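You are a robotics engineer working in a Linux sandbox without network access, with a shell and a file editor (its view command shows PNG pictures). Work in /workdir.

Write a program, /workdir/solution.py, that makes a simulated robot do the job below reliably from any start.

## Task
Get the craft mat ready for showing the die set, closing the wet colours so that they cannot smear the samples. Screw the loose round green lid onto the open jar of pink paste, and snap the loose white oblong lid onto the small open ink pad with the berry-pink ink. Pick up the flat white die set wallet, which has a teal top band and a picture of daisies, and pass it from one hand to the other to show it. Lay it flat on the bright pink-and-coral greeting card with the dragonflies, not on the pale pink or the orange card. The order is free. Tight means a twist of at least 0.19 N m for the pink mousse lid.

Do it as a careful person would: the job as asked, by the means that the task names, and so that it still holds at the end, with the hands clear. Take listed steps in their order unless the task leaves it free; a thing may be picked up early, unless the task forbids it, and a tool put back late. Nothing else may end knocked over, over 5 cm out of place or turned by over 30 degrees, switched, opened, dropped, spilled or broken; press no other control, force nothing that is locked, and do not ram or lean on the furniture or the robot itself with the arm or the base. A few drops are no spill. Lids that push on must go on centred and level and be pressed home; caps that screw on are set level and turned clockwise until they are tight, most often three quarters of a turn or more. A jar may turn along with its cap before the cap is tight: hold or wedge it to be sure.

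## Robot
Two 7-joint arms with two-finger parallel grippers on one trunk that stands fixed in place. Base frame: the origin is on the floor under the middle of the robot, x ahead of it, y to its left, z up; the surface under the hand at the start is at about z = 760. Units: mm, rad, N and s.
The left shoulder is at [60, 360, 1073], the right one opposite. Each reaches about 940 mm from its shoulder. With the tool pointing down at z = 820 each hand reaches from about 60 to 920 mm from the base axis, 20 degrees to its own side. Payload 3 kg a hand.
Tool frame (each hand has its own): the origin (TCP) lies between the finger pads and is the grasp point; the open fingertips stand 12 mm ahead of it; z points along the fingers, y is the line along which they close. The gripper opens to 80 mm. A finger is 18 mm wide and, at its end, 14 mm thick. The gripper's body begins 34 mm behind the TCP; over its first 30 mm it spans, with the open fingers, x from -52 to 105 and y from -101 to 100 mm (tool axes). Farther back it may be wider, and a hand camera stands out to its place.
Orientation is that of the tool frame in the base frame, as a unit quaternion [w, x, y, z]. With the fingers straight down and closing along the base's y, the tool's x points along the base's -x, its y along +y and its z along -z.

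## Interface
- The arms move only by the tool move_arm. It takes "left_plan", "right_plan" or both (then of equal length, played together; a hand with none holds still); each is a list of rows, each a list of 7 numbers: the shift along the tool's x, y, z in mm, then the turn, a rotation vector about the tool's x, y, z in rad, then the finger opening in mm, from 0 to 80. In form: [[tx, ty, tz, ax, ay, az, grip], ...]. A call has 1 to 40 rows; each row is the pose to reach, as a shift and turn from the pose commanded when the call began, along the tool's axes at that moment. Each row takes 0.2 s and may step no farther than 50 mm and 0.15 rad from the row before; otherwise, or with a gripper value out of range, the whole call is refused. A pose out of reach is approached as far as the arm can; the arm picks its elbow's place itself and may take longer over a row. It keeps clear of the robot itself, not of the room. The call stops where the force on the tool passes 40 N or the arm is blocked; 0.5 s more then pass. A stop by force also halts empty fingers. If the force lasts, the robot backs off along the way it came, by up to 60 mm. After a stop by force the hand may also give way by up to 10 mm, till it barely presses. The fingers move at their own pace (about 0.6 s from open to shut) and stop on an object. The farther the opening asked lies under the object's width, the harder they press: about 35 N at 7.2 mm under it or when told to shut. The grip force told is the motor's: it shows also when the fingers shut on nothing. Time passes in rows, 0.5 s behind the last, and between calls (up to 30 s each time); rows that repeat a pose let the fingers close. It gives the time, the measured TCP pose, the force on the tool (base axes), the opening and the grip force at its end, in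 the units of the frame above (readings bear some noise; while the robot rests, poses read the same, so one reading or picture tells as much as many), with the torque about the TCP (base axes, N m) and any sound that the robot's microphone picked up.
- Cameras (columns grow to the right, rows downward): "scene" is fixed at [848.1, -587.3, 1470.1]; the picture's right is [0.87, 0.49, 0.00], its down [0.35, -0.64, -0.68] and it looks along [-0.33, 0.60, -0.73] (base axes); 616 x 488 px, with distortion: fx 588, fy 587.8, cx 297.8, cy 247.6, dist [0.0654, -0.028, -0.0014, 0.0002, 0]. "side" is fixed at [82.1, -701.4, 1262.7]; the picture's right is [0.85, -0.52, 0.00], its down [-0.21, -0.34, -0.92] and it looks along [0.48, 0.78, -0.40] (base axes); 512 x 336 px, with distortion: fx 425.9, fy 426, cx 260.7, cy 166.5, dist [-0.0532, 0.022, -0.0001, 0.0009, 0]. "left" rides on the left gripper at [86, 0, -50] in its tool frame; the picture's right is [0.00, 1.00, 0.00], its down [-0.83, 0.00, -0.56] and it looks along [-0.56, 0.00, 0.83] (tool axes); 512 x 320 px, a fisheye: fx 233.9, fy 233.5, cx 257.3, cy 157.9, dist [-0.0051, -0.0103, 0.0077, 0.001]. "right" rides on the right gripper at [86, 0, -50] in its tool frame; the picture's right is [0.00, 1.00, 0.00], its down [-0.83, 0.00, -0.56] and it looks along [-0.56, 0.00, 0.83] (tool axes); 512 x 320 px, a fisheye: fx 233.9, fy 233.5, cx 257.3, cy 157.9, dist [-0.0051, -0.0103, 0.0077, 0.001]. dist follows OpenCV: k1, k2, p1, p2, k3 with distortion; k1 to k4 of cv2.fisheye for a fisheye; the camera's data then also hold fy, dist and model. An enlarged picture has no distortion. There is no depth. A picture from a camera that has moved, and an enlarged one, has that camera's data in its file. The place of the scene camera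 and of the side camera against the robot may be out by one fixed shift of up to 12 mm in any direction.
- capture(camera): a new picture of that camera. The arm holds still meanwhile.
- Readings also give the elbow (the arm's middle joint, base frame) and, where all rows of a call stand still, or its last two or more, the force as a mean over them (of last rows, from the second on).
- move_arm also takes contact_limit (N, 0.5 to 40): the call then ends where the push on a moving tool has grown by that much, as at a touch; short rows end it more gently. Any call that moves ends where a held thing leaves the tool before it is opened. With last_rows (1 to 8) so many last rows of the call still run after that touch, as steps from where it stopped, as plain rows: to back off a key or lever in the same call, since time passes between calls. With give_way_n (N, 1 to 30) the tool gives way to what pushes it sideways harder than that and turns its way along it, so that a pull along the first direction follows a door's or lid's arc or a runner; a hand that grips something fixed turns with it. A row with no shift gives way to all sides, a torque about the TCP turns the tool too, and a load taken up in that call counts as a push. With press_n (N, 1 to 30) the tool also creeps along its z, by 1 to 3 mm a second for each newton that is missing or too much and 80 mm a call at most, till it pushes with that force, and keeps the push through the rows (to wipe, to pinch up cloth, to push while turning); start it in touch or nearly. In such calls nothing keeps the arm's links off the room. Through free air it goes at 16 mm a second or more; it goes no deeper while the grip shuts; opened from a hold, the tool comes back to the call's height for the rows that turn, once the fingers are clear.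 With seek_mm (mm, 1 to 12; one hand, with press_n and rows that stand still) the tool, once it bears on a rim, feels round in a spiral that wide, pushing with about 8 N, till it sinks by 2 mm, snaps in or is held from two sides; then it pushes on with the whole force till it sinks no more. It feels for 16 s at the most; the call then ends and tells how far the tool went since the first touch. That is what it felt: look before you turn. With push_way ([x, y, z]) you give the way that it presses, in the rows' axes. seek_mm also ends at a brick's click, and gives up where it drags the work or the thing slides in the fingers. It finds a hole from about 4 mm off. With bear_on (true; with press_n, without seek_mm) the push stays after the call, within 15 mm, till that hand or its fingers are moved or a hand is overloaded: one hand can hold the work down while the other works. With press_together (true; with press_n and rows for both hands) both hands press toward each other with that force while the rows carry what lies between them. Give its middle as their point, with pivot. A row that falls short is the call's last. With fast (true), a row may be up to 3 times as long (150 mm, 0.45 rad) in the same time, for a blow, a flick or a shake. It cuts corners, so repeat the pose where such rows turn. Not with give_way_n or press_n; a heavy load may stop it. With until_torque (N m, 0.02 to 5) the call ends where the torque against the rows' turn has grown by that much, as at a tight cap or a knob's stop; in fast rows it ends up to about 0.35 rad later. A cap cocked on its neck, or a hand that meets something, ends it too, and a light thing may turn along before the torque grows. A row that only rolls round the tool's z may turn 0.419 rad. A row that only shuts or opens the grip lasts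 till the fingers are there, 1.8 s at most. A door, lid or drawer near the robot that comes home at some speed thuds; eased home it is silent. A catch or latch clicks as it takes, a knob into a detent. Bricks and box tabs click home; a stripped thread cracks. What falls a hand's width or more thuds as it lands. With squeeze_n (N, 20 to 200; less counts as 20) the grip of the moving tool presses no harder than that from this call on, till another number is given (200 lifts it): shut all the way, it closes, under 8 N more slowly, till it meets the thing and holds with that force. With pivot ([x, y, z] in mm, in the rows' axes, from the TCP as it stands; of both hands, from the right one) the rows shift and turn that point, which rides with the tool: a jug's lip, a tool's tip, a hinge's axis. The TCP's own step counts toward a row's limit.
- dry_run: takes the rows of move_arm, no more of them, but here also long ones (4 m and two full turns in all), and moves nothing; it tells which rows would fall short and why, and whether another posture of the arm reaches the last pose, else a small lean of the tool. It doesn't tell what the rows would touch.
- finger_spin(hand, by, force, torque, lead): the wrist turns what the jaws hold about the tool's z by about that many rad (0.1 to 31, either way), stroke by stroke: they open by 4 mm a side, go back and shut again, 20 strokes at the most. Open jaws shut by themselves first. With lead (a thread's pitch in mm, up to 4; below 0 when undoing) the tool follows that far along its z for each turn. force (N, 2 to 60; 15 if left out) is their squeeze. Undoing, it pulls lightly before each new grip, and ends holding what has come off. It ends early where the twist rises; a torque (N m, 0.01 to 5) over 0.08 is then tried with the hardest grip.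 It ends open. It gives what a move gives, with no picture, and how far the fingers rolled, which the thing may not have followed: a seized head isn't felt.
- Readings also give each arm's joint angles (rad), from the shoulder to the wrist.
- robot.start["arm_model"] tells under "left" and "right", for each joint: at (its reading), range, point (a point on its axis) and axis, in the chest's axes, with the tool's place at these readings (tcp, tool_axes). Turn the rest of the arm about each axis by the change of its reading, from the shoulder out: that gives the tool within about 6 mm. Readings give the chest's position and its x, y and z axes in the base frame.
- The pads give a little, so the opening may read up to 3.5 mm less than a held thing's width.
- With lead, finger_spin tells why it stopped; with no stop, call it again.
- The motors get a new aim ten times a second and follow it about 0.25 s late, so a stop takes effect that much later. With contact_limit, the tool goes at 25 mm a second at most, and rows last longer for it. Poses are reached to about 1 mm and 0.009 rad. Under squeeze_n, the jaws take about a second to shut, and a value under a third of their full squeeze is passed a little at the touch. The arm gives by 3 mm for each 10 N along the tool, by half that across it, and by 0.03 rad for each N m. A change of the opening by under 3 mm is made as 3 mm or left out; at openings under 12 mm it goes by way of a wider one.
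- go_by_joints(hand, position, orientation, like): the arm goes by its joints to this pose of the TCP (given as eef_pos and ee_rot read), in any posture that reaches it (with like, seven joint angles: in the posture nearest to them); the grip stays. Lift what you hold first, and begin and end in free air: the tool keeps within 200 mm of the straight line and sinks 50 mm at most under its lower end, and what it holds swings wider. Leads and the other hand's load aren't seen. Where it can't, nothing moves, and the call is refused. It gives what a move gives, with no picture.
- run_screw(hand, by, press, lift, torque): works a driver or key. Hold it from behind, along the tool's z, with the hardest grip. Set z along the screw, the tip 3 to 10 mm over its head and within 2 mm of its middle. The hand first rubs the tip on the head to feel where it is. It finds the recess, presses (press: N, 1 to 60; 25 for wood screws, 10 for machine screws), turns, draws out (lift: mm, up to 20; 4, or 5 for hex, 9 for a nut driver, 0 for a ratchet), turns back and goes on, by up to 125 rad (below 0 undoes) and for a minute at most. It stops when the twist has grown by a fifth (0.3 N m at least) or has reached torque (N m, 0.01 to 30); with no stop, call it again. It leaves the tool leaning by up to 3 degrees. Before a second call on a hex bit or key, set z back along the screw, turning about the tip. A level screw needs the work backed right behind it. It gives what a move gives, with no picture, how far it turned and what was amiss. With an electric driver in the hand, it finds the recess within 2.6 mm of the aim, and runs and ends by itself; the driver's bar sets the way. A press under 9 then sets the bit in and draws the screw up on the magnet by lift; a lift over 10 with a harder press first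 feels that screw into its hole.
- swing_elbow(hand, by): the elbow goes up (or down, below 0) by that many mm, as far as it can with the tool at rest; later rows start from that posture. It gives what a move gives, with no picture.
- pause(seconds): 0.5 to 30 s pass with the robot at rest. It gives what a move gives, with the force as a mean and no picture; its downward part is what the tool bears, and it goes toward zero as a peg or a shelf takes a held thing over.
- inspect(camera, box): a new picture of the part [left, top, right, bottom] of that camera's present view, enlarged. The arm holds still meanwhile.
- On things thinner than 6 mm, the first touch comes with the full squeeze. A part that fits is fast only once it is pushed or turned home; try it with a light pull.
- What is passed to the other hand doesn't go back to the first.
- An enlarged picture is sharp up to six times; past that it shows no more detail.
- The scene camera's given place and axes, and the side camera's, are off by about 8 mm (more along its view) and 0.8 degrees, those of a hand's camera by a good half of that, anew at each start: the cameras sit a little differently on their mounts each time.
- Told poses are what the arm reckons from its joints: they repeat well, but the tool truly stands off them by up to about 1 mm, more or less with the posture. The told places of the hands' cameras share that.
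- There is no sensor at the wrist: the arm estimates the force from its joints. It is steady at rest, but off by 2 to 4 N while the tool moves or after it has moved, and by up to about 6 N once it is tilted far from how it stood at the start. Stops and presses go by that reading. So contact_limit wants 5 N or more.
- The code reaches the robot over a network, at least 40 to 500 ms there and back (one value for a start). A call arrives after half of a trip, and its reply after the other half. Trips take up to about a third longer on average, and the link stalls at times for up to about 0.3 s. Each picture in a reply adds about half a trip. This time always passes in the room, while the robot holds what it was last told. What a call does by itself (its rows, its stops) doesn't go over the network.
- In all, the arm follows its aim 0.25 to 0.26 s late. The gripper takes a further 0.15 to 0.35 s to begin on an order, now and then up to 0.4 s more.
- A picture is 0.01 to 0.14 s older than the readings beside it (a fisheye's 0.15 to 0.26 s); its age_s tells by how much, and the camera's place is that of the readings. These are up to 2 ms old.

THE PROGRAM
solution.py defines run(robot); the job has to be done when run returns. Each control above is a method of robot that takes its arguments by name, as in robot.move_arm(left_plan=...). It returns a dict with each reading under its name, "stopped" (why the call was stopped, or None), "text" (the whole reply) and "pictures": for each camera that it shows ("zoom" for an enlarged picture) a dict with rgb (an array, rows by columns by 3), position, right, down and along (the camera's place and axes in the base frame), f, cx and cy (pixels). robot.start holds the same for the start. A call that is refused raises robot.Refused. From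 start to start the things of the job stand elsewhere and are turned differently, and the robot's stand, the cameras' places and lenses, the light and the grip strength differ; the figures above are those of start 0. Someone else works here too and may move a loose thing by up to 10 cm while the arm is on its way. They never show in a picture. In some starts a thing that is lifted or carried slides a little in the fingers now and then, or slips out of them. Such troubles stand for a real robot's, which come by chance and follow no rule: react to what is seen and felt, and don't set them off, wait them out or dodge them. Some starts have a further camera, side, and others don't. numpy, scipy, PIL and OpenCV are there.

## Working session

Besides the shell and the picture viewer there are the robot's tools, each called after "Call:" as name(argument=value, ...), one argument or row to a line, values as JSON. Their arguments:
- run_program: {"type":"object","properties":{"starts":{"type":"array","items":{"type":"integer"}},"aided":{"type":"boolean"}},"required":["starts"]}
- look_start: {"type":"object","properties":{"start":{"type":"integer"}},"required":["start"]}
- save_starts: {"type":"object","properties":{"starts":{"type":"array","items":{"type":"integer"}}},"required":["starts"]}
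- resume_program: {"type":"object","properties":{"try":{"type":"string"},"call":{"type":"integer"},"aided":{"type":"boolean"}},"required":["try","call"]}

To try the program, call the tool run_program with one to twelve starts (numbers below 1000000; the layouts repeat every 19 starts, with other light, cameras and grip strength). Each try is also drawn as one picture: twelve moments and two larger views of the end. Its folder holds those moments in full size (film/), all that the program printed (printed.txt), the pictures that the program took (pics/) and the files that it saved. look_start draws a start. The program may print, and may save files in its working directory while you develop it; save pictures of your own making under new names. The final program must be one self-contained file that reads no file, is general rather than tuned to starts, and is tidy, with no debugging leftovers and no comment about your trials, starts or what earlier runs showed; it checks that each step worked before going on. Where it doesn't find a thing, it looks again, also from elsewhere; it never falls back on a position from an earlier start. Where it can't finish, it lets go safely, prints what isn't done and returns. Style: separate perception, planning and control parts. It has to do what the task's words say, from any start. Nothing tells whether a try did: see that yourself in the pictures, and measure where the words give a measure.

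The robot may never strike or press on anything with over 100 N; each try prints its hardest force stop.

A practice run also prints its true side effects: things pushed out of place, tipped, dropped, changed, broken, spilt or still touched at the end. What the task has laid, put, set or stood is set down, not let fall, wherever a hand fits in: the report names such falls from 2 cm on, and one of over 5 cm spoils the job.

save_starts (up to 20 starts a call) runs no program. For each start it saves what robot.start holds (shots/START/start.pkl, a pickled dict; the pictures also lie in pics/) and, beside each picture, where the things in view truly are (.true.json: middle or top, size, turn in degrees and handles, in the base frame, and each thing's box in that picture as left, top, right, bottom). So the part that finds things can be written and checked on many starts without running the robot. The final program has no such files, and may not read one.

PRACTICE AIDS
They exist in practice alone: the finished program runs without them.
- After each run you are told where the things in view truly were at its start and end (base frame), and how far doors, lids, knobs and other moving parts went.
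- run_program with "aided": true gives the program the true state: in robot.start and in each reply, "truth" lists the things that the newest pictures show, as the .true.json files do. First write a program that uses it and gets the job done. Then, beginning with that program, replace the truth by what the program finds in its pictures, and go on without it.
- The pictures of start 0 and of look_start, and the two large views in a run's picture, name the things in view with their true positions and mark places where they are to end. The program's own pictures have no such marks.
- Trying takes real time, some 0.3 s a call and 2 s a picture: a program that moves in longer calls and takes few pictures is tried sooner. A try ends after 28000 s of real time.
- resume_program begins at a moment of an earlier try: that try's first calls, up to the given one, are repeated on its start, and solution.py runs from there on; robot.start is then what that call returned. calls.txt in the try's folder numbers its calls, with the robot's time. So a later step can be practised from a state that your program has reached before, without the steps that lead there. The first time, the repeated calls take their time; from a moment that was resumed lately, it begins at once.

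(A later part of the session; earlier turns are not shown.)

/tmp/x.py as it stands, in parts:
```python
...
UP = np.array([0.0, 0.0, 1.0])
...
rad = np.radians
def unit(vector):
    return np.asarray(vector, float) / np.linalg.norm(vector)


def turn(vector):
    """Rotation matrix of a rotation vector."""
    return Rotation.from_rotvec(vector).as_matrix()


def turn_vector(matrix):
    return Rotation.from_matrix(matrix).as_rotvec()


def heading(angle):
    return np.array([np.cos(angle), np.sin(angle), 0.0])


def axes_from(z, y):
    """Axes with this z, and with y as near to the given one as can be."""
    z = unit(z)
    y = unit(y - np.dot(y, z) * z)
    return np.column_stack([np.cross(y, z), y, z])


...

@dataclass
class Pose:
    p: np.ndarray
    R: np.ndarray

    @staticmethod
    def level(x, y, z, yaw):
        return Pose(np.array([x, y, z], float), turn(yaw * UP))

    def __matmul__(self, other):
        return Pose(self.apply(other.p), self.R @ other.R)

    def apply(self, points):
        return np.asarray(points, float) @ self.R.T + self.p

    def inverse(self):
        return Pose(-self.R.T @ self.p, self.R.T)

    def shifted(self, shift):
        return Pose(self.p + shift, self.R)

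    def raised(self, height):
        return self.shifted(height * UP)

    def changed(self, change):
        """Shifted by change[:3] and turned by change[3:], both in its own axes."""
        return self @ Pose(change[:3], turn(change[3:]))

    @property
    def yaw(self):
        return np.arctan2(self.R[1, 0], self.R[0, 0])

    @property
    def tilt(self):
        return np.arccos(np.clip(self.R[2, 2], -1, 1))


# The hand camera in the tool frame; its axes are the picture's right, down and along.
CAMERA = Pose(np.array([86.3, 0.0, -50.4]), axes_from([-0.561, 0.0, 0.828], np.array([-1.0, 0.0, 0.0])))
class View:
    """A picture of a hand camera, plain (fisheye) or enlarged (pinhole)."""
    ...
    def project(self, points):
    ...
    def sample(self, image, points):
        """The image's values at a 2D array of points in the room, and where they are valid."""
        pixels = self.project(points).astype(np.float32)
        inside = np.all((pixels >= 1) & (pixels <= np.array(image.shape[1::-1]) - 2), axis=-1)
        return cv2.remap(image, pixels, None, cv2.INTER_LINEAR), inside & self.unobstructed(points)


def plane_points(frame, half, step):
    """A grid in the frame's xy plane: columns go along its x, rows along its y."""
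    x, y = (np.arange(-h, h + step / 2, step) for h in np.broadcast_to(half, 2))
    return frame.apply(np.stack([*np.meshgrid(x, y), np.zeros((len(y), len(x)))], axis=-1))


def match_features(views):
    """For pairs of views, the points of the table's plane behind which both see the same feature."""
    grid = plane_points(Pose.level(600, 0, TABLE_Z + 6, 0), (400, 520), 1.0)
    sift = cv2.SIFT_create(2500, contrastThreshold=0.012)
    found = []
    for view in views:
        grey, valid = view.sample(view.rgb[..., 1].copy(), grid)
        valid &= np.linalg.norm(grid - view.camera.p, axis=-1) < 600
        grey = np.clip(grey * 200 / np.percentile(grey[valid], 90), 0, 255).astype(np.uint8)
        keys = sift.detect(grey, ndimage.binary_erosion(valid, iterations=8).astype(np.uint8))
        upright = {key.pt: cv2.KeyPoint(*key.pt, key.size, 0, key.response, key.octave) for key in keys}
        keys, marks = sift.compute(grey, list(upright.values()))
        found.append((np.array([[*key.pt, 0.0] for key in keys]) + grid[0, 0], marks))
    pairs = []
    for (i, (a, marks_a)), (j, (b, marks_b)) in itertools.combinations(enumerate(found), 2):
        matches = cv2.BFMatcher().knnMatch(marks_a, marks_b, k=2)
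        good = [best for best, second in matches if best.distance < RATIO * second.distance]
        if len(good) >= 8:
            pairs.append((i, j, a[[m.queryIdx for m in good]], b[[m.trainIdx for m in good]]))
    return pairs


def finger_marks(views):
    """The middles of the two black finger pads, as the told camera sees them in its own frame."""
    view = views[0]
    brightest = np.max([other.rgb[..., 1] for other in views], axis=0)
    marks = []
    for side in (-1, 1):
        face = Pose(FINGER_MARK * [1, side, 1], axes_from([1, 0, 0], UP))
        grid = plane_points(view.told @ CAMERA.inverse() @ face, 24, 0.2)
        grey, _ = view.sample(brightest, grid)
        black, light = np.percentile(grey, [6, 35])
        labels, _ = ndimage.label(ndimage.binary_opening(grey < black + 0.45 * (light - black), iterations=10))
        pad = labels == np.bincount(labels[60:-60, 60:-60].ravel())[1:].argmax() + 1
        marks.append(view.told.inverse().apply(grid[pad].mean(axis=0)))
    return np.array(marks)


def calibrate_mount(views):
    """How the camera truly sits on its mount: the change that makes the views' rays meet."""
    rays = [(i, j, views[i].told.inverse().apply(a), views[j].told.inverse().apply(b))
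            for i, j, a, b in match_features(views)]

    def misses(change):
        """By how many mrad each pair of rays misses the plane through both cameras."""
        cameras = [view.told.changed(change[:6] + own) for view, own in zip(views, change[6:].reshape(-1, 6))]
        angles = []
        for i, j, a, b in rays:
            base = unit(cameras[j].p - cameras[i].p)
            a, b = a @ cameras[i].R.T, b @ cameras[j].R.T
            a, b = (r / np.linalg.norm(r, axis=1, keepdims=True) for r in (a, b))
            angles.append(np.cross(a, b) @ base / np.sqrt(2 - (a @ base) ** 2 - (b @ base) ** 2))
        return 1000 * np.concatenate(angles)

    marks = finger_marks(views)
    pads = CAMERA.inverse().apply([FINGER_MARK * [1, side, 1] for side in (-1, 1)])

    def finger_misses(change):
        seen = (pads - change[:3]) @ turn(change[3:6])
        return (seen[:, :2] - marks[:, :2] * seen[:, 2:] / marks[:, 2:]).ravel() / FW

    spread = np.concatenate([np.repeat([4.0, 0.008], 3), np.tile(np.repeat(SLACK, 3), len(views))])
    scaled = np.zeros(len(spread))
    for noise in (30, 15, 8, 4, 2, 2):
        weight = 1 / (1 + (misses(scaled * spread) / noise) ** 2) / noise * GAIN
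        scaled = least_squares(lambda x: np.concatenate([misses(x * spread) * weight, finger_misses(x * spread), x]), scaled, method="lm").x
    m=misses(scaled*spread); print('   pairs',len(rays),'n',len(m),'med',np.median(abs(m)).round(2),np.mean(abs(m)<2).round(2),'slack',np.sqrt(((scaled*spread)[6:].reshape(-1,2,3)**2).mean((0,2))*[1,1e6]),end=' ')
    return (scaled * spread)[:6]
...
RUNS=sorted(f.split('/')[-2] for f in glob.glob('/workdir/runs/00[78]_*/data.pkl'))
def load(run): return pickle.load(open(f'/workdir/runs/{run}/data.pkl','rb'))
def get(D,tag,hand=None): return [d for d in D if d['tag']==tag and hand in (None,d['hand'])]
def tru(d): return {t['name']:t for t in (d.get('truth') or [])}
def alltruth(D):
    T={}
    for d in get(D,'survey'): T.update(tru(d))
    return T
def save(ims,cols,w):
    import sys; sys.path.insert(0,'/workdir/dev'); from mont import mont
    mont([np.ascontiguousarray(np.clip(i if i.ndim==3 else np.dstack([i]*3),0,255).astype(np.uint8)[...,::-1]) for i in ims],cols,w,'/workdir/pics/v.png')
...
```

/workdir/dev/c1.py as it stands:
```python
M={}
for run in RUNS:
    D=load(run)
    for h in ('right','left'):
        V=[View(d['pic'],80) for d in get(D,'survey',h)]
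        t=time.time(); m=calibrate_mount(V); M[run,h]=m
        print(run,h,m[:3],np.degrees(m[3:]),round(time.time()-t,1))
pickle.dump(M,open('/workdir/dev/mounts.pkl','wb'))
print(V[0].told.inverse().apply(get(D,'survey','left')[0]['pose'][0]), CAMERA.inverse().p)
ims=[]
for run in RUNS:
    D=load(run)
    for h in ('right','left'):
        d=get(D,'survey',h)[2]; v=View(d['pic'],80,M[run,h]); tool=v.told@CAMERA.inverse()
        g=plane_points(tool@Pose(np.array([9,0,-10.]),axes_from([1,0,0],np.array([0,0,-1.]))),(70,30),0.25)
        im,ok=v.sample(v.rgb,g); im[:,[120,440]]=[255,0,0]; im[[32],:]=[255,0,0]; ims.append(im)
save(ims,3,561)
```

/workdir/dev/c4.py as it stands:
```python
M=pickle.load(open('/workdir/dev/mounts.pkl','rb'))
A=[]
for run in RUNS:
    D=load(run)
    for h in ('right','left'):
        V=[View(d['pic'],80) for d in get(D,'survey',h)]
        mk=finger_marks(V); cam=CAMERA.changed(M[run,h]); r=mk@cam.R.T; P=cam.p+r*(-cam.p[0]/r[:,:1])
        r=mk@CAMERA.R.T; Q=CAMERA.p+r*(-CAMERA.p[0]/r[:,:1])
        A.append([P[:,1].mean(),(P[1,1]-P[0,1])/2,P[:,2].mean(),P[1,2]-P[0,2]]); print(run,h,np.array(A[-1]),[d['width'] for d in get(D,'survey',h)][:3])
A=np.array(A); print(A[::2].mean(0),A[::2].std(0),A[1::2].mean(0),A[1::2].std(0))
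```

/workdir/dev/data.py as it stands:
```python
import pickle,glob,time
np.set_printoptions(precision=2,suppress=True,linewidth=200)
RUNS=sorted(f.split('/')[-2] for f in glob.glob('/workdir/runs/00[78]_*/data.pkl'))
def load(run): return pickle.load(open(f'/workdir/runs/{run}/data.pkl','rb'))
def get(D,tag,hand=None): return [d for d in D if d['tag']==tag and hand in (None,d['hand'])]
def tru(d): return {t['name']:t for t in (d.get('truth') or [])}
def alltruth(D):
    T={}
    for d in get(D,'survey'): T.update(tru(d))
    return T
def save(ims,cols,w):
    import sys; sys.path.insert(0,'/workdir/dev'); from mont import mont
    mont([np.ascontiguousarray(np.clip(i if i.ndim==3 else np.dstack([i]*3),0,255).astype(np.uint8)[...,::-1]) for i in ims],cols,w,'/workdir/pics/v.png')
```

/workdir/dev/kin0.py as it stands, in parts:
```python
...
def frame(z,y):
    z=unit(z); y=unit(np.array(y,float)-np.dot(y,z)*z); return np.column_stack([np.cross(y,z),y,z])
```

View /workdir/pics/v.png

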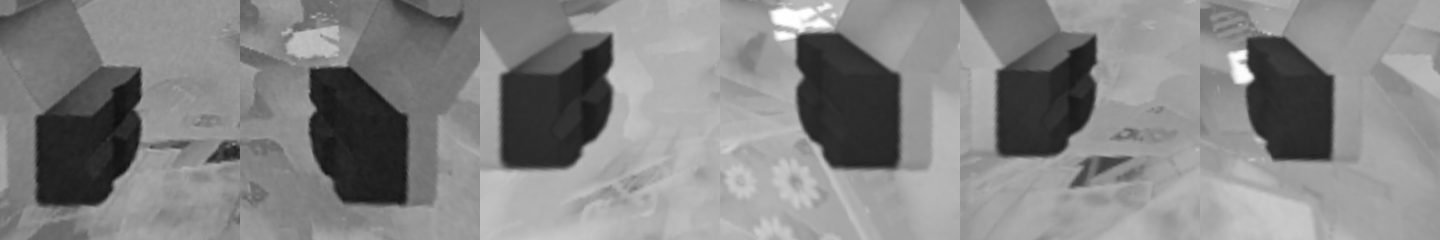

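```bash
cd /workdir; cat > dev/c6.py <<'E'
for run in RUNS[:2]:
    for d in load(run)[1:]:
        if '_z' in d['tag'] or 'held' in d['tag']: continue
        v=View(d['pic'],80); c=Pose(*d['pose']).inverse()@v.told; print(d['tag'],d['hand'],c.p,1000*turn_vector(CAMERA.R.T@c.R),d['pose'][0],(v.told@CAMERA.inverse()).p) if run==RUNS[0] or d['tag']!='survey' else 0
for s in (0,1,2,3):
    st=pickle.load(open(f'/workdir/shots/{s}/start.pkl','rb'))
    for h in ('left','right'):
        q=st[h+'_ee_rot']; P=Pose(np.array(st[h+'_eef_pos']),Rotation.from_quat([*q[1:],q[0]]).as_matrix())
        print(s,h,(P.inverse()@View(st['pictures'][h],80).told).p)
E
cat src/a_geometry.py dev/pv.py dev/data.py dev/c6.py > /tmp/x.py; python3 /tmp/x.py
```

```text
survey left [ 86.1    0.5  -50.82] [ 1.2 -1.5  1.9] [ 385.9  200.1 1079.9] [ 386.04  200.38 1080.21]
survey left [ 86.27   0.56 -51.22] [-0.95 -0.65  2.37] [ 595.8  264.2 1049.9] [ 596.16  264.4  1050.8 ]
survey left [ 86.93  -0.25 -50.62] [-2.59  2.03  1.3 ] [ 688.1  114.6 1023.7] [ 688.15  114.93 1024.29]
survey left [ 85.77   0.06 -50.93] [-2.21 -1.64  1.58] [ 518.3  125.4 1055.9] [ 518.82  125.98 1056.49]
survey left [ 86.09   0.43 -51.09] [-0.53  0.34 -1.1 ] [ 446.   157.4 1051.9] [ 446.5   158.   1052.39]
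survey right [ 85.7   -0.07 -49.64] [-0.13  0.13  0.6 ] [ 415.9 -150.  1049.9] [ 416.51 -150.09 1049.16]
survey right [ 85.83  -0.06 -49.73] [0.62 0.43 1.82] [ 615.2 -264.1 1050.5] [ 615.56 -263.83 1049.77]
survey right [ 86.19  -0.34 -49.93] [-1.9  -1.95  4.39] [ 741.3 -183.6 1035.4] [ 741.83 -183.12 1035.06]
survey right [ 86.3   -0.17 -49.49] [-3.98 -1.43  5.07] [ 703.   -49.7 1018.4] [ 703.06  -49.18 1017.81]
survey right [ 86.44  -0.48 -49.15] [-4.38  2.18  1.49] [ 493.6  -92.2 1012.2] [ 494.06  -91.93 1011.43]
survey right [ 85.87  -0.56 -49.71] [-1.31  1.48  2.54] [ 355.8   22.8 1044.1] [ 356.19   23.19 1043.36]
padlid right [ 85.97  -0.29 -49.18] [-1.03  0.44  2.05] [450.4 -69.8 840.9] [450.73 -69.42 839.77]
padlid2 right [ 85.97  -0.49 -49.98] [-1.61 -0.16  1.95] [ 450.5 -120.4  815.9] [ 451.08 -119.99  815.62]
pad right [ 86.16  -0.25 -49.69] [ 0.14 -0.4   1.95] [567.3 -56.9 845.7] [567.59 -56.63 844.98]
padclosed right [ 86.07  -0.58 -49.56] [-2.82 -0.88 -0.11] [566.5 -57.5 845.4] [566.94 -56.89 844.8 ]
lid right [ 86.32   0.45 -48.99] [-5.06  1.13 -1.17] [423.5 -14.1 891.9] [423.98 -14.52 890.93]
lid2 right [ 86.13   0.98 -49.46] [-2.93 -1.94  2.8 ] [449.8   0.7 830. ] [450.29   0.22 829.25]
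jar right [ 86.35   0.12 -49.19] [-3.16 -1.23  2.3 ] [ 781.7 -196.2  875.3] [ 781.91 -195.97  874.4 ]
jar2 right [ 86.07  -0.07 -48.88] [-3.63 -0.81  1.67] [ 830.2 -167.5  860.7] [ 830.21 -167.25  859.43]
jarclosed right [ 86.73   0.2  -49.44] [-4.3  -0.59  2.25] [ 780.8 -195.5  874.6] [ 781.22 -195.32  874.16]
wallet_side right [ 86.03  -0.76 -49.85] [-4.13 -1.91  1.4 ] [341.7  59.7 871.4] [342.18  59.73 870.39]
padlid right [ 86.76   0.65 -49.55] [-1.11  0.41  0.24] [500.5 -19.9 841.5] [499.83 -20.3  840.74]
padlid2 right [ 86.59   0.68 -49.37] [-0.03  0.98  1.53] [500.3 -70.3 816.5] [499.6  -70.59 815.47]
pad right [ 87.01   0.61 -48.95] [-1.83  0.64 -1.37] [616.3  -6.3 845.6] [615.89  -7.16 844.3 ]
padclosed right [ 85.79   0.11 -49.57] [-3.27  0.18 -2.54] [616.1  -7.5 844.9] [615.61  -6.98 844.35]
lid right [ 85.25   0.43 -49.31] [-4.24 -0.83 -1.03] [474.   35.1 892.2] [473.48  34.34 891.01]
lid2 right [ 85.37   0.27 -49.51] [-3.91  1.99 -0.84] [499.8  50.4 830. ] [499.59  49.5  829.01]
jar right [ 85.09   0.14 -49.29] [-3.26 -0.17 -1.24] [ 839.6 -133.4  875.4] [ 838.92 -134.    874.06]
jar2 right [ 85.17   0.08 -49.39] [-1.54  1.32 -1.73] [ 888.8 -105.1  860.1] [ 888.31 -105.69  858.8 ]
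jarclosed right [ 86.02   0.21 -50.15] [-4.97 -0.88 -1.89] [ 839.7 -133.8  874.4] [ 839.32 -134.26  874.34]
wallet_side right [ 85.83  -0.78 -50.16] [-1.32 -1.    0.42] [391.2 109.4 871. ] [391.73 109.38 870.1 ]
0 left [ 85.7  -1.  -51.3]
0 right [ 86.7  -0.8 -49.1]
1 left [ 86.5  -0.5 -50.5]
1 right [ 86.7   -0.15 -49.87]
2 left [ 85.8  -0.2 -50.7]
2 right [ 85.8  -0.4 -49.3]
3 left [ 85.9   0.4 -50.6]
3 right [ 85.6   -0.17 -49.8 ]
```

```bash
cd /workdir; sed -i 's/^CAMERA = .*/CAMERA = Pose(np.array([86.0, 0.0, -50.0]), axes_from([-np.sin(rad(34)), 0.0, np.cos(rad(34))], np.array([-1.0, 0.0, 0.0])))/' src/a_geometry.py
python3 - <<'E'
s=open('dev/pv.py').read()
head=s[:s.index('def match_features')]
match=s[s.index('def match_features'):s.index('def finger_marks')]
cal=s[s.index('def calibrate_mount'):]
new='''@dataclass
class Patch:
    """A polygon of one colour on a thing's top face, counter-clockwise; depth is the height of its side."""
    corners: np.ndarray
    value: float = 1.0
    depth: float = 0.0
    closed: bool = True


def oblong(x, y, length, width, radius=0.0):
    corners = []
    for quarter, (sx, sy) in enumerate([(1, 1), (-1, 1), (-1, -1), (1, -1)]):
        middle = np.array([x + sx * (length / 2 - radius), y + sy * (width / 2 - radius)])
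        steps = np.linspace(0, 1, int(radius) + 2) if radius else [0]
        corners += [middle + radius * heading((quarter + s) * np.pi / 2)[:2] for s in steps]
    return np.array(corners)


def disc(radius):
    return radius * np.array([heading(a)[:2] for a in np.linspace(0, 2 * np.pi, 90, endpoint=False)])


@dataclass
class Pattern:
    """What a thing's top looks like through a colour filter; it repeats after a turn by period."""
    colour: callable
    patches: list
    margin: float = 5.0
    period: float = np.pi

    def template(self, yaw, step):
        """The pattern drawn at this yaw, and the mask of the patches with their margin."""
        half = int((max(np.linalg.norm(p.corners, axis=1).max() for p in self.patches) + self.margin) / step) + 2
        drawn, covered = np.zeros((2, 6 * half + 3, 6 * half + 3), np.float32)
        for patch in self.patches:
            corners = np.int32(np.round((patch.corners @ turn(yaw * UP)[:2, :2].T / step + half) * 3 + 1))
            cv2.fillPoly(drawn, [corners], patch.value)
            cv2.fillPoly(covered, [corners], 1.0)
        drawn, covered = (cv2.resize(a, (2 * half + 1,) * 2, interpolation=cv2.INTER_AREA) for a in (drawn, covered))
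        return drawn, np.float32(ndimage.distance_transform_edt(covered < 0.5) <= self.margin / step)

    def edges(self):
        """Points along the patches' outlines, with their outward normals, depths and signs."""
        outlines = [np.vstack([p.corners, p.corners[:1]]) if p.closed else p.corners for p in self.patches]
        spacing = sum(np.linalg.norm(np.diff(o, axis=0), axis=1).sum() for o in outlines) / 220
        rows = []
        for patch, outline in zip(self.patches, outlines):
            for a, b in zip(outline, outline[1:]):
                count = int(round(np.linalg.norm(b - a) / spacing))
                for share in (np.arange(count) + 1) / (count + 1):
                    rows.append([*(a + share * (b - a)), 0, *np.cross([*unit(b - a), 0], UP), patch.depth, np.sign(patch.value)])
        rows = np.array(rows)
        return rows[:, :3], rows[:, 3:6], rows[:, 6], rows[:, 7]


def refine(views, pattern, start, spread, reaches=(3.0, 1.5, 0.8)):
    """Fits the pattern's edges to the views. spread tells how far each of the pose's six numbers may be off.

    Returns the pose and the share of the edges that was found in place.
    """
    points, normals, depths, signs = pattern.edges()
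    images = [pattern.colour(view.rgb) for view in views]
    spread = np.array([*spread, 0.5])
    scaled = np.zeros(7)
    share = 0.0
    for reach in reaches:
        pose = start.changed((scaled * spread)[:6])
        offsets = np.linspace(-1.5, 1.5, 49) * reach
        found = []
        for view, image in zip(views, images):
            side_seen = np.sum((pose.inverse().apply(view.camera.p) - points) * normals, axis=1) > 0
            rim = points - np.outer(depths * side_seen, UP)
            profiles, valid = view.sample(image, pose.apply(rim[:, None] + offsets[:, None] * normals[:, None]))
            slope = -signs[:, None] * ndimage.gaussian_filter1d(profiles, 2.5, order=1, mode="nearest")
            peak = 8 + slope[:, 8:-8].argmax(axis=1)
            before, top, after = (slope[np.arange(len(rim)), peak + k] for k in (-1, 0, 1))
            use = valid.all(axis=1) & (top > 0) & (top >= before) & (top >= after)
            if use.sum() < 12:
                continue
            use &= top > 0.2 * np.median(top[use])
            shift = (peak - 24 + 0.5 * (after - before) / np.maximum(2 * top - before - after, 1e-9)) * reach / 16
            edge = (rim + shift[:, None] * normals)[use]
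            pixels = view.project(pose.apply(edge))
            along = view.project(pose.apply(edge + 0.1 * np.cross(UP, normals[use]))) - pixels
            across = along[:, ::-1] * [1, -1] / np.linalg.norm(along, axis=1, keepdims=True)
            found.append((view, rim[use], (signs[:, None] * normals)[use], pixels, across))
        if not found:
            return start, 0.0

        def misses(x):
            moved = start.changed((x * spread)[:6])
            return np.concatenate([np.sum((view.project(moved.apply(rim + x[6] * spread[6] * swell)) - pixels) * across, axis=1)
                                   for view, rim, swell, pixels, across in found])

        for _ in range(4):
            off = misses(scaled)
            noise = max(1.5 * np.median(np.abs(off)), 0.3)
            weight = 0.4 / noise / (1 + (off / (2.5 * noise)) ** 2)
            scaled = least_squares(lambda x: np.concatenate([misses(x) * weight, x]), scaled, method="lm").x
        share = np.sum(np.abs(misses(scaled)) < 1.5) / (len(points) * len(found))
    global DBG; DBG=(scaled[6]*spread[6],noise,found)
    return start.changed((scaled * spread)[:6]), share


def darkness(rgb):
    return -rgb[..., 1]


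FINGER_CORNER = np.array([9.0, 49.7, 9.2])
FINGER_FACE = Pose(FINGER_CORNER * [1, 0, 1], axes_from([1, 0, 0], UP))
FINGER_PADS = Pattern(darkness, [
    Patch(np.array([[0, -13], [0, 0], [-8, 0]]) + [FINGER_CORNER[1], 0], closed=False),
    Patch(np.array([[8, 0], [0, 0], [0, -13]]) - [FINGER_CORNER[1], 0], closed=False)])


def finger_corners(views):
    """The outer corners of the two open finger pads, as the told camera sees them in its own frame."""
    view = View({**views[0].picture, "rgb": np.max([other.picture["rgb"] for other in views], axis=0)}, np.inf)
    told = view.told @ CAMERA.inverse() @ FINGER_FACE
    starts = [told.changed(np.array([0, y, 0, 0, 0, 0])) for y in (-8, 0, 8)]
    fits = [refine([view], FINGER_PADS, start, [5, 5, 5, 1e-4, 1e-4, 0.02], (10, 5, 2, 1.2)) for start in starts]
    face, share = max(fits, key=lambda fit: fit[1]); print('share',round(share,2),round(DBG[0],2),end=' ')
    return (view.told.inverse() @ face).apply([[side * FINGER_CORNER[1], 0, 0] for side in (-1, 1)])


'''
cal=cal.replace('finger_marks','finger_corners').replace('FINGER_MARK * [1','FINGER_CORNER * [1')
open('dev/pv.py','w').write(head+new+match+cal)
s=open('dev/c4.py').read().replace('finger_marks','finger_corners').replace('(-cam.p[0]/','((9-cam.p[0])/').replace(",[d['width'] for d in get(D,'survey',h)][:3]","")
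open('dev/c4.py','w').write(s)
E
cat src/a_geometry.py dev/pv.py dev/data.py dev/c4.py > /tmp/x.py; time python3 /tmp/x.py
```

```text
share 1.0 0.04 007_start20 right [ 0.85 48.9   9.72  0.3 ]
share 1.0 0.06 007_start20 left [ 1.03 48.98  9.33 -0.43]
share 1.0 -0.09 007_start34 right [ 0.47 48.37 12.17  0.16]
share 1.0 -0.09 007_start34 left [ 0.7  49.63  9.64 -0.17]
share 1.0 -0.04 008_start38 right [ 0.51 48.93 10.92  0.2 ]
share 1.0 -0.16 008_start38 left [ 0.63 49.05  8.67 -0.48]
share 1.0 -0.05 008_start41 right [ 0.42 48.74 10.88  0.45]
share 1.0 -0.01 008_start41 left [ 0.63 48.99  9.07 -0.35]
share 1.0 0.0 008_start46 right [ 0.7  48.84  9.78  0.32]
share 1.0 0.04 008_start46 left [ 0.69 49.03  9.83 -0.61]
share 1.0 0.03 008_start55 right [ 0.52 48.15 11.87  0.69]
share 1.0 0.07 008_start55 left [ 0.77 49.38  8.89 -0.36]
[ 0.58 48.66 10.89  0.35] [0.15 0.29 0.93 0.18] [ 0.74 49.18  9.24 -0.4 ] [0.14 0.25 0.41 0.13]
real	0m2.367s
user	0m2.412s
sys	0m0.096s
```

```bash
cd /workdir; python3 - <<'E'
s=open('dev/pv.py').read()
s=s.replace("FINGER_CORNER = np.array([9.0, 49.7, 9.2])","FINGER_CORNER = np.array([9.0, 49.0, 9.9])")
s=s.replace("pads = CAMERA.inverse().apply([FINGER_CORNER * [1, side, 1] for side in (-1, 1)])","pads = CAMERA.inverse().apply([FINGER_CORNER * [1, side, 1] + [0, 0.65, 0] for side in (-1, 1)])")
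s=s.replace("; print('share',round(share,2),round(DBG[0],2),end=' ')","").replace("FW=0.15","FW=0.1")
open('dev/pv.py','w').write(s)
s=open('dev/c1.py').read(); s=s[:s.index('print(V[0]')]
s+='''
ims=[]
run=RUNS[0]; D=load(run); m=M[run,'right']
def rect(tag,name,z,half,step,yaw=None,view=None):
    d=get(D,tag)[0]; t=alltruth(D)[name]; v=View(d['pic'],d['width'],M[run,d['hand']]) if view is None else view
    g=plane_points(Pose.level(*t['centre'][:2],z,rad(t['yaw']+90 if yaw is None else yaw)),half,step)
    im,ok=v.sample(v.rgb,g); n=int(round((10 if step<.3 else 50)/step)); c=len(im)//2
    im[:,c%n::n]=[0,0,255]; im[c%n::n]=[0,0,255]; ims.append(im)
rect('padlid_z','pink dye pad lid',772,40,.125)
rect('pad_z','pink dye ink pad',779,40,.125)
rect('lid_z','pink mousse lid',773.5,40,.125)
rect('jar_z','pink mousse jar',802,40,.125)
S=get(D,'survey','left')
rect('survey','die set wallet',851,125,250/640,view=View(S[0]['pic'],80,M[run,'left']))
rect('survey','dragonfly greeting card',771,125,250/640,view=View(S[2]['pic'],80,M[run,'left']))
save(ims,3,641)
'''
open('dev/c1.py','w').write(s)
E
cat src/a_geometry.py dev/pv.py dev/data.py dev/c1.py > /tmp/x.py; python3 /tmp/x.py
```

```text
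   pairs 15 n 1605 med 0.96 0.68 slack [0.19 0.36] 007_start20 right [ 0.36  4.5  -0.1 ] [ 0.09 -0.2  -0.34] 2.7
   pairs 10 n 1804 med 0.76 0.73 slack [0.18 0.67] 007_start20 left [2.86 2.71 5.37] [ 0.3   0.36 -0.12] 2.1
   pairs 15 n 1198 med 0.89 0.71 slack [0.16 0.31] 007_start34 right [-2.1  -0.27 -6.46] [0.28 0.21 0.02] 2.4
   pairs 10 n 1490 med 0.76 0.72 slack [0.28 0.6 ] 007_start34 left [ 3.87  0.16 14.31] [-0.03 -0.03  0.06] 2.1
   pairs 15 n 1798 med 1.22 0.6 slack [0.25 0.44] 008_start38 right [ 4.82 -1.21  0.1 ] [ 0.3  -0.29  0.03] 2.7
   pairs 10 n 2268 med 0.61 0.79 slack [0.22 0.59] 008_start38 left [ 6.37 -3.62  6.72] [0.31 0.47 0.29] 2.2
   pairs 15 n 1889 med 1.11 0.62 slack [0.16 0.22] 008_start41 right [ 2.56  1.   -4.52] [-0.18  0.36  0.38] 2.8
   pairs 10 n 2332 med 0.66 0.78 slack [0.15 0.55] 008_start41 left [ 4.91  1.5  -1.18] [-0.03 -0.14 -0.12] 2.3
   pairs 15 n 1455 med 1.06 0.65 slack [0.17 0.21] 008_start46 right [ 6.39  2.37 -0.73] [0.11 0.45 0.09] 2.7
   pairs 10 n 1883 med 0.75 0.76 slack [0.21 1.05] 008_start46 left [1.25 2.87 1.66] [-0.   -0.21  0.55] 2.3
   pairs 15 n 1538 med 0.95 0.69 slack [0.23 0.5 ] 008_start55 right [ 2.88  3.25 -0.04] [-0.15 -0.33  0.11] 2.7
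   pairs 10 n 1879 med 0.67 0.78 slack [0.4  0.67] 008_start55 left [0.9  3.58 4.35] [-0.15  0.13  0.13] 2.2
```

View /workdir/pics/v.png

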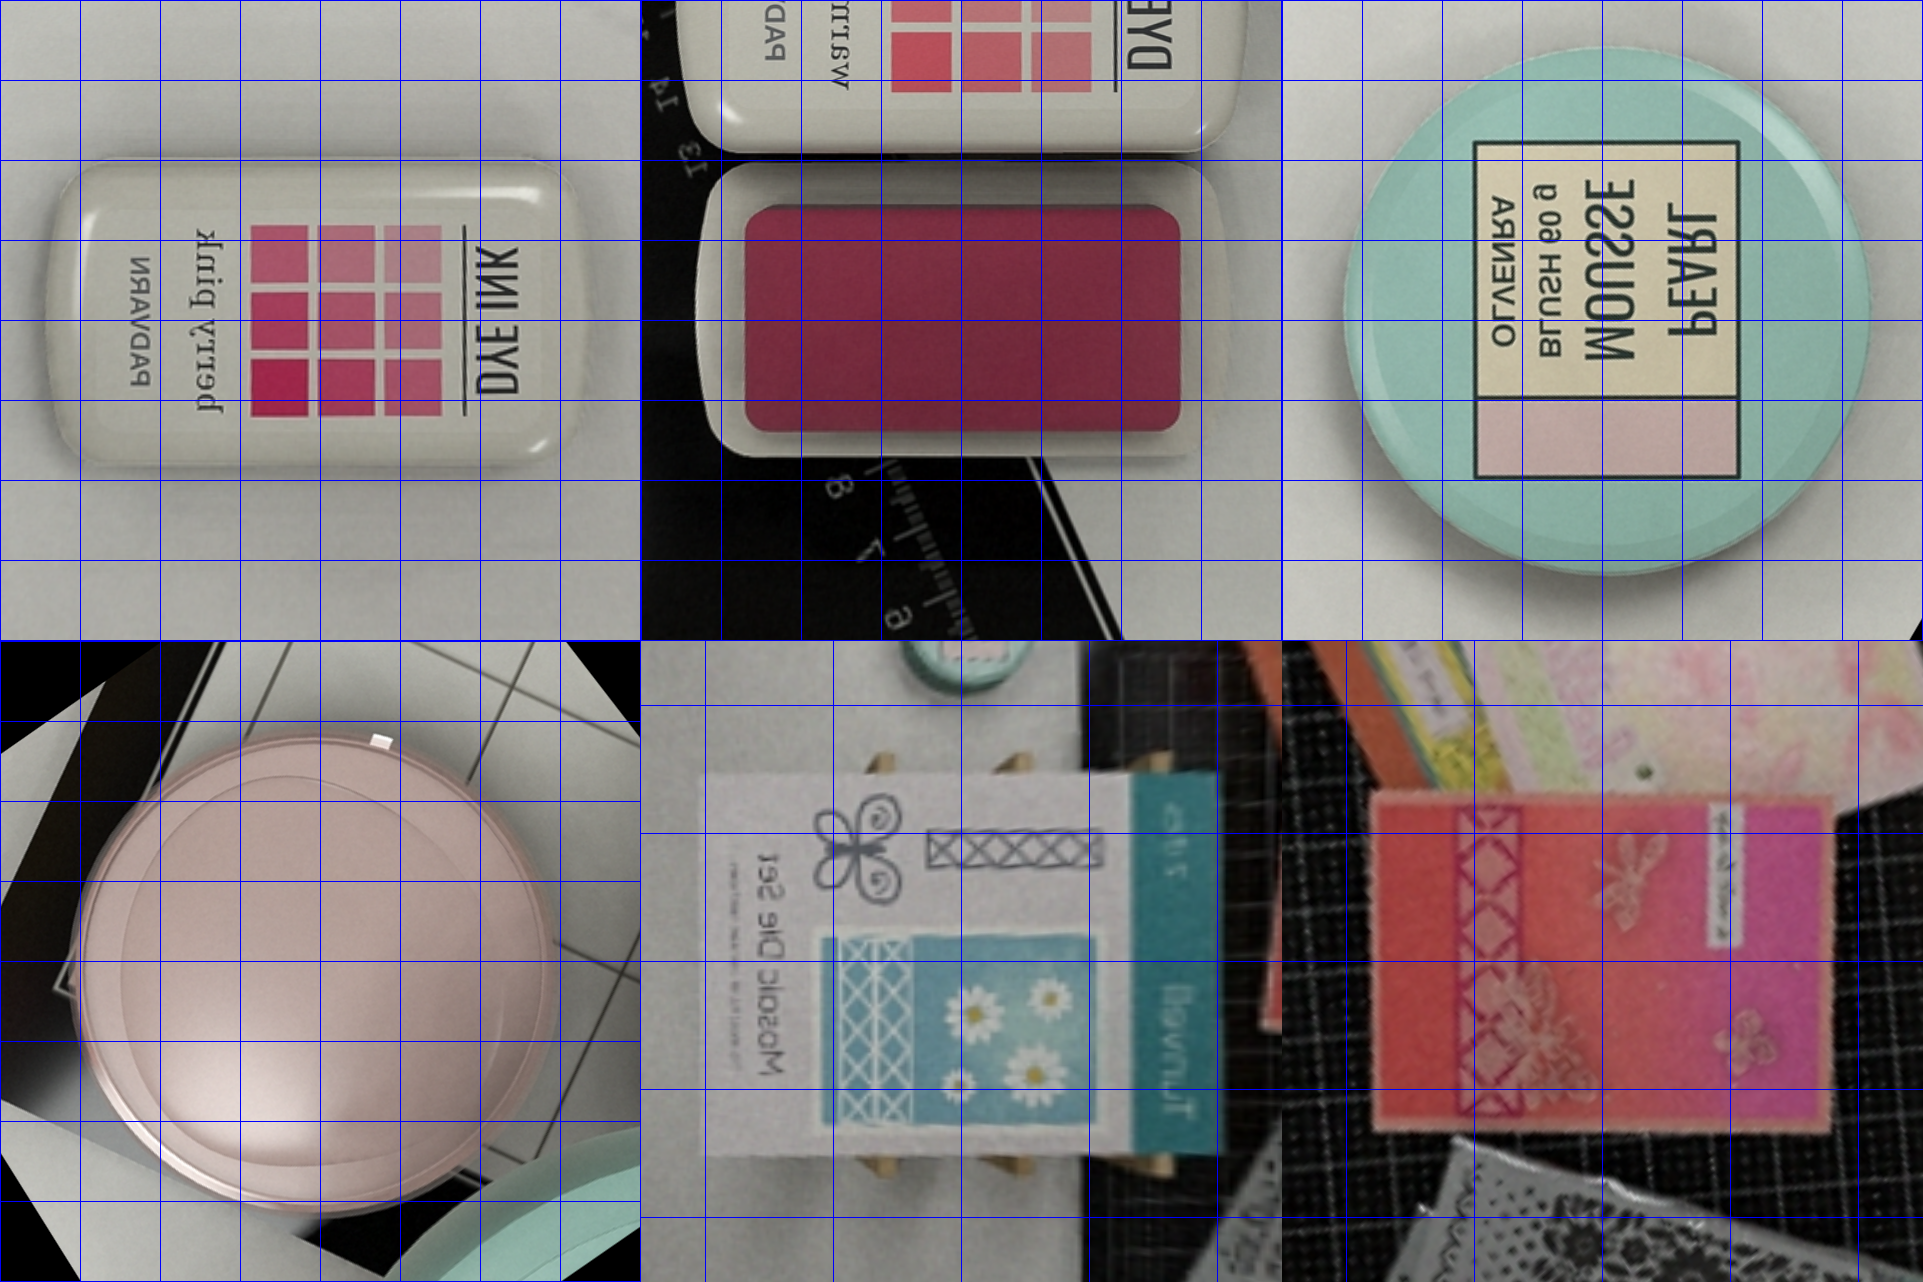

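```bash
cd /workdir; cat >> dev/pv.py <<'E'
def colour_cast(pictures):
    """The camera's colour of grey, taken from the bright parts of its pictures (mostly the table)."""
    pixels = np.concatenate([picture["rgb"][:200, 100:-100].reshape(-1, 3) for picture in pictures]).astype(float)
    bright = pixels[(pixels.min(axis=1) > np.percentile(pixels.min(axis=1), 50)) & (pixels.max(axis=1) < 245)]
    return np.median(bright / bright[:, 1:2], axis=0)
E
cat > dev/c7.py <<'E'
M=pickle.load(open('/workdir/dev/mounts.pkl','rb'))
spots={'mint':('pink mousse lid',(0,26),773.5),'felt':('pink dye ink pad',(0,0),779),'paste':('pink mousse jar',(0,0),801),'gridmid':('pink dye pad lid',(3.25,0),772),'coralmid':('coral dye pad lid',(3.25,0),784),
 'lidwhite':('pink dye pad lid',(-25,8),772),'band':('die set wallet',(74,0),851),'pict':('die set wallet',(-8,10),851),'wwhite':('die set wallet',(-90,-55),851),'cardA':('dragonfly greeting card',(-75,0),771),'cardM':('dragonfly greeting card',(15,20),771),'cardB':('dragonfly greeting card',(72,0),771),'pale':('dragonfly greeting card',(30,-120),771),'orange':('dragonfly greeting card',(-97,-100),768),'table':('pink dye pad lid',(-70,0),760)}
A={k:[] for k in spots}
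for run in RUNS:
    D=load(run); T=alltruth(D)
    for d in D[1:]:
        for k,t in tru(d).items(): T.setdefault(k,t)
    for h in ('right','left'):
        S=get(D,'survey',h); cast=colour_cast([d['pic'] for d in S]); print(cast,end=' ')
        for d in S:
            v=View(d['pic'],80,M[run,h],cast)
            for k,(n,o,z) in spots.items():
                t=T[n]; g=plane_points(Pose.level(*t['centre'][:2],z,rad(t['yaw']+90)).changed(np.array([*o,0,0,0,0])),2.5,1)
                if np.linalg.norm(g[0,0]-v.camera.p)>480: continue
                c,ok=v.sample(v.rgb,g)
                if ok.all():
                    c=c.mean((0,1)); s=c.mean()+15; a=(c[0]-c[1])/s; b=(c[2]-c[1])/s; A[k].append([a,b,np.degrees(np.arctan2(b,a)),c.mean()])
print()
for k in A: print(k,len(A[k]),*[np.percentile(np.array(A[k])[:,i],[3,15,50,85,97]) for i in range(3)])
E
cat src/a_geometry.py dev/pv.py dev/data.py dev/c7.py > /tmp/x.py; python3 /tmp/x.py
```

```text
[1.   1.   0.96] [1.01 1.   0.97] [1.02 1.   0.96] [1.01 1.   0.98] [0.99 1.   0.97] [1.   1.   0.97] [1.04 1.   0.95] [1.03 1.   0.96] [1.02 1.   0.97] [1.01 1.   0.97] [1.02 1.   0.97] [0.99 1.   0.98] 
mint 40 [-0.2  -0.19 -0.18 -0.15 -0.12] [-0.04 -0.03 -0.03 -0.02 -0.01] [-173.11 -172.63 -171.09 -169.83 -168.34]
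felt 44 [0.69 0.72 0.76 0.8  0.82] [0.17 0.19 0.2  0.21 0.22] [13.96 14.2  14.45 14.9  15.35]
paste 18 [0.06 0.09 0.11 0.12 0.12] [-0.01 -0.01 -0.    0.    0.01] [-3.8  -2.91 -1.27  3.54  9.94]
gridmid 34 [0.19 0.34 0.43 0.46 0.47] [0.06 0.09 0.11 0.12 0.13] [13.96 14.26 15.11 15.91 18.1 ]
coralmid 39 [0.13 0.2  0.31 0.34 0.36] [0.01 0.02 0.02 0.03 0.03] [ 2.96  3.6   4.28  6.52 12.1 ]
lidwhite 31 [-0.    0.    0.    0.01  0.01] [-0.03 -0.03 -0.02 -0.02 -0.01] [-95.57 -87.58 -81.69 -74.72 -70.43]
band 37 [-0.58 -0.57 -0.55 -0.5  -0.19] [0.04 0.08 0.08 0.09 0.09] [167.   170.76 171.47 171.98 172.57]
pict 36 [-0.26 -0.26 -0.26 -0.24 -0.24] [0.08 0.09 0.09 0.09 0.09] [159.5  159.95 160.74 161.58 162.34]
wwhite 34 [0.   0.01 0.01 0.02 0.02] [0.01 0.02 0.02 0.02 0.03] [42.01 46.68 57.3  63.97 87.18]
cardA 40 [0.84 0.85 0.86 0.87 0.88] [-0.01 -0.    0.    0.01  0.01] [-0.41 -0.1   0.17  0.43  0.71]
cardM 32 [0.66 0.67 0.68 0.69 0.69] [0.04 0.04 0.05 0.05 0.07] [3.21 3.46 3.89 4.31 5.59]
cardB 28 [0.63 0.64 0.64 0.66 0.66] [0.31 0.31 0.32 0.32 0.33] [25.71 26.   26.27 26.52 26.91]
pale 34 [0.15 0.16 0.21 0.23 0.24] [0.01 0.01 0.02 0.03 0.03] [ 2.77  3.55  6.33  7.97 10.84]
orange 48 [0.55 0.58 0.62 0.65 0.66] [-0.18 -0.18 -0.16 -0.16 -0.14] [-16.38 -15.64 -14.98 -14.53 -14.22]
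table 29 [-0.01 -0.   -0.   -0.    0.  ] [-0. -0.  0.  0.  0.] [-161.94 -122.48  107.66  164.69  175.01]
```

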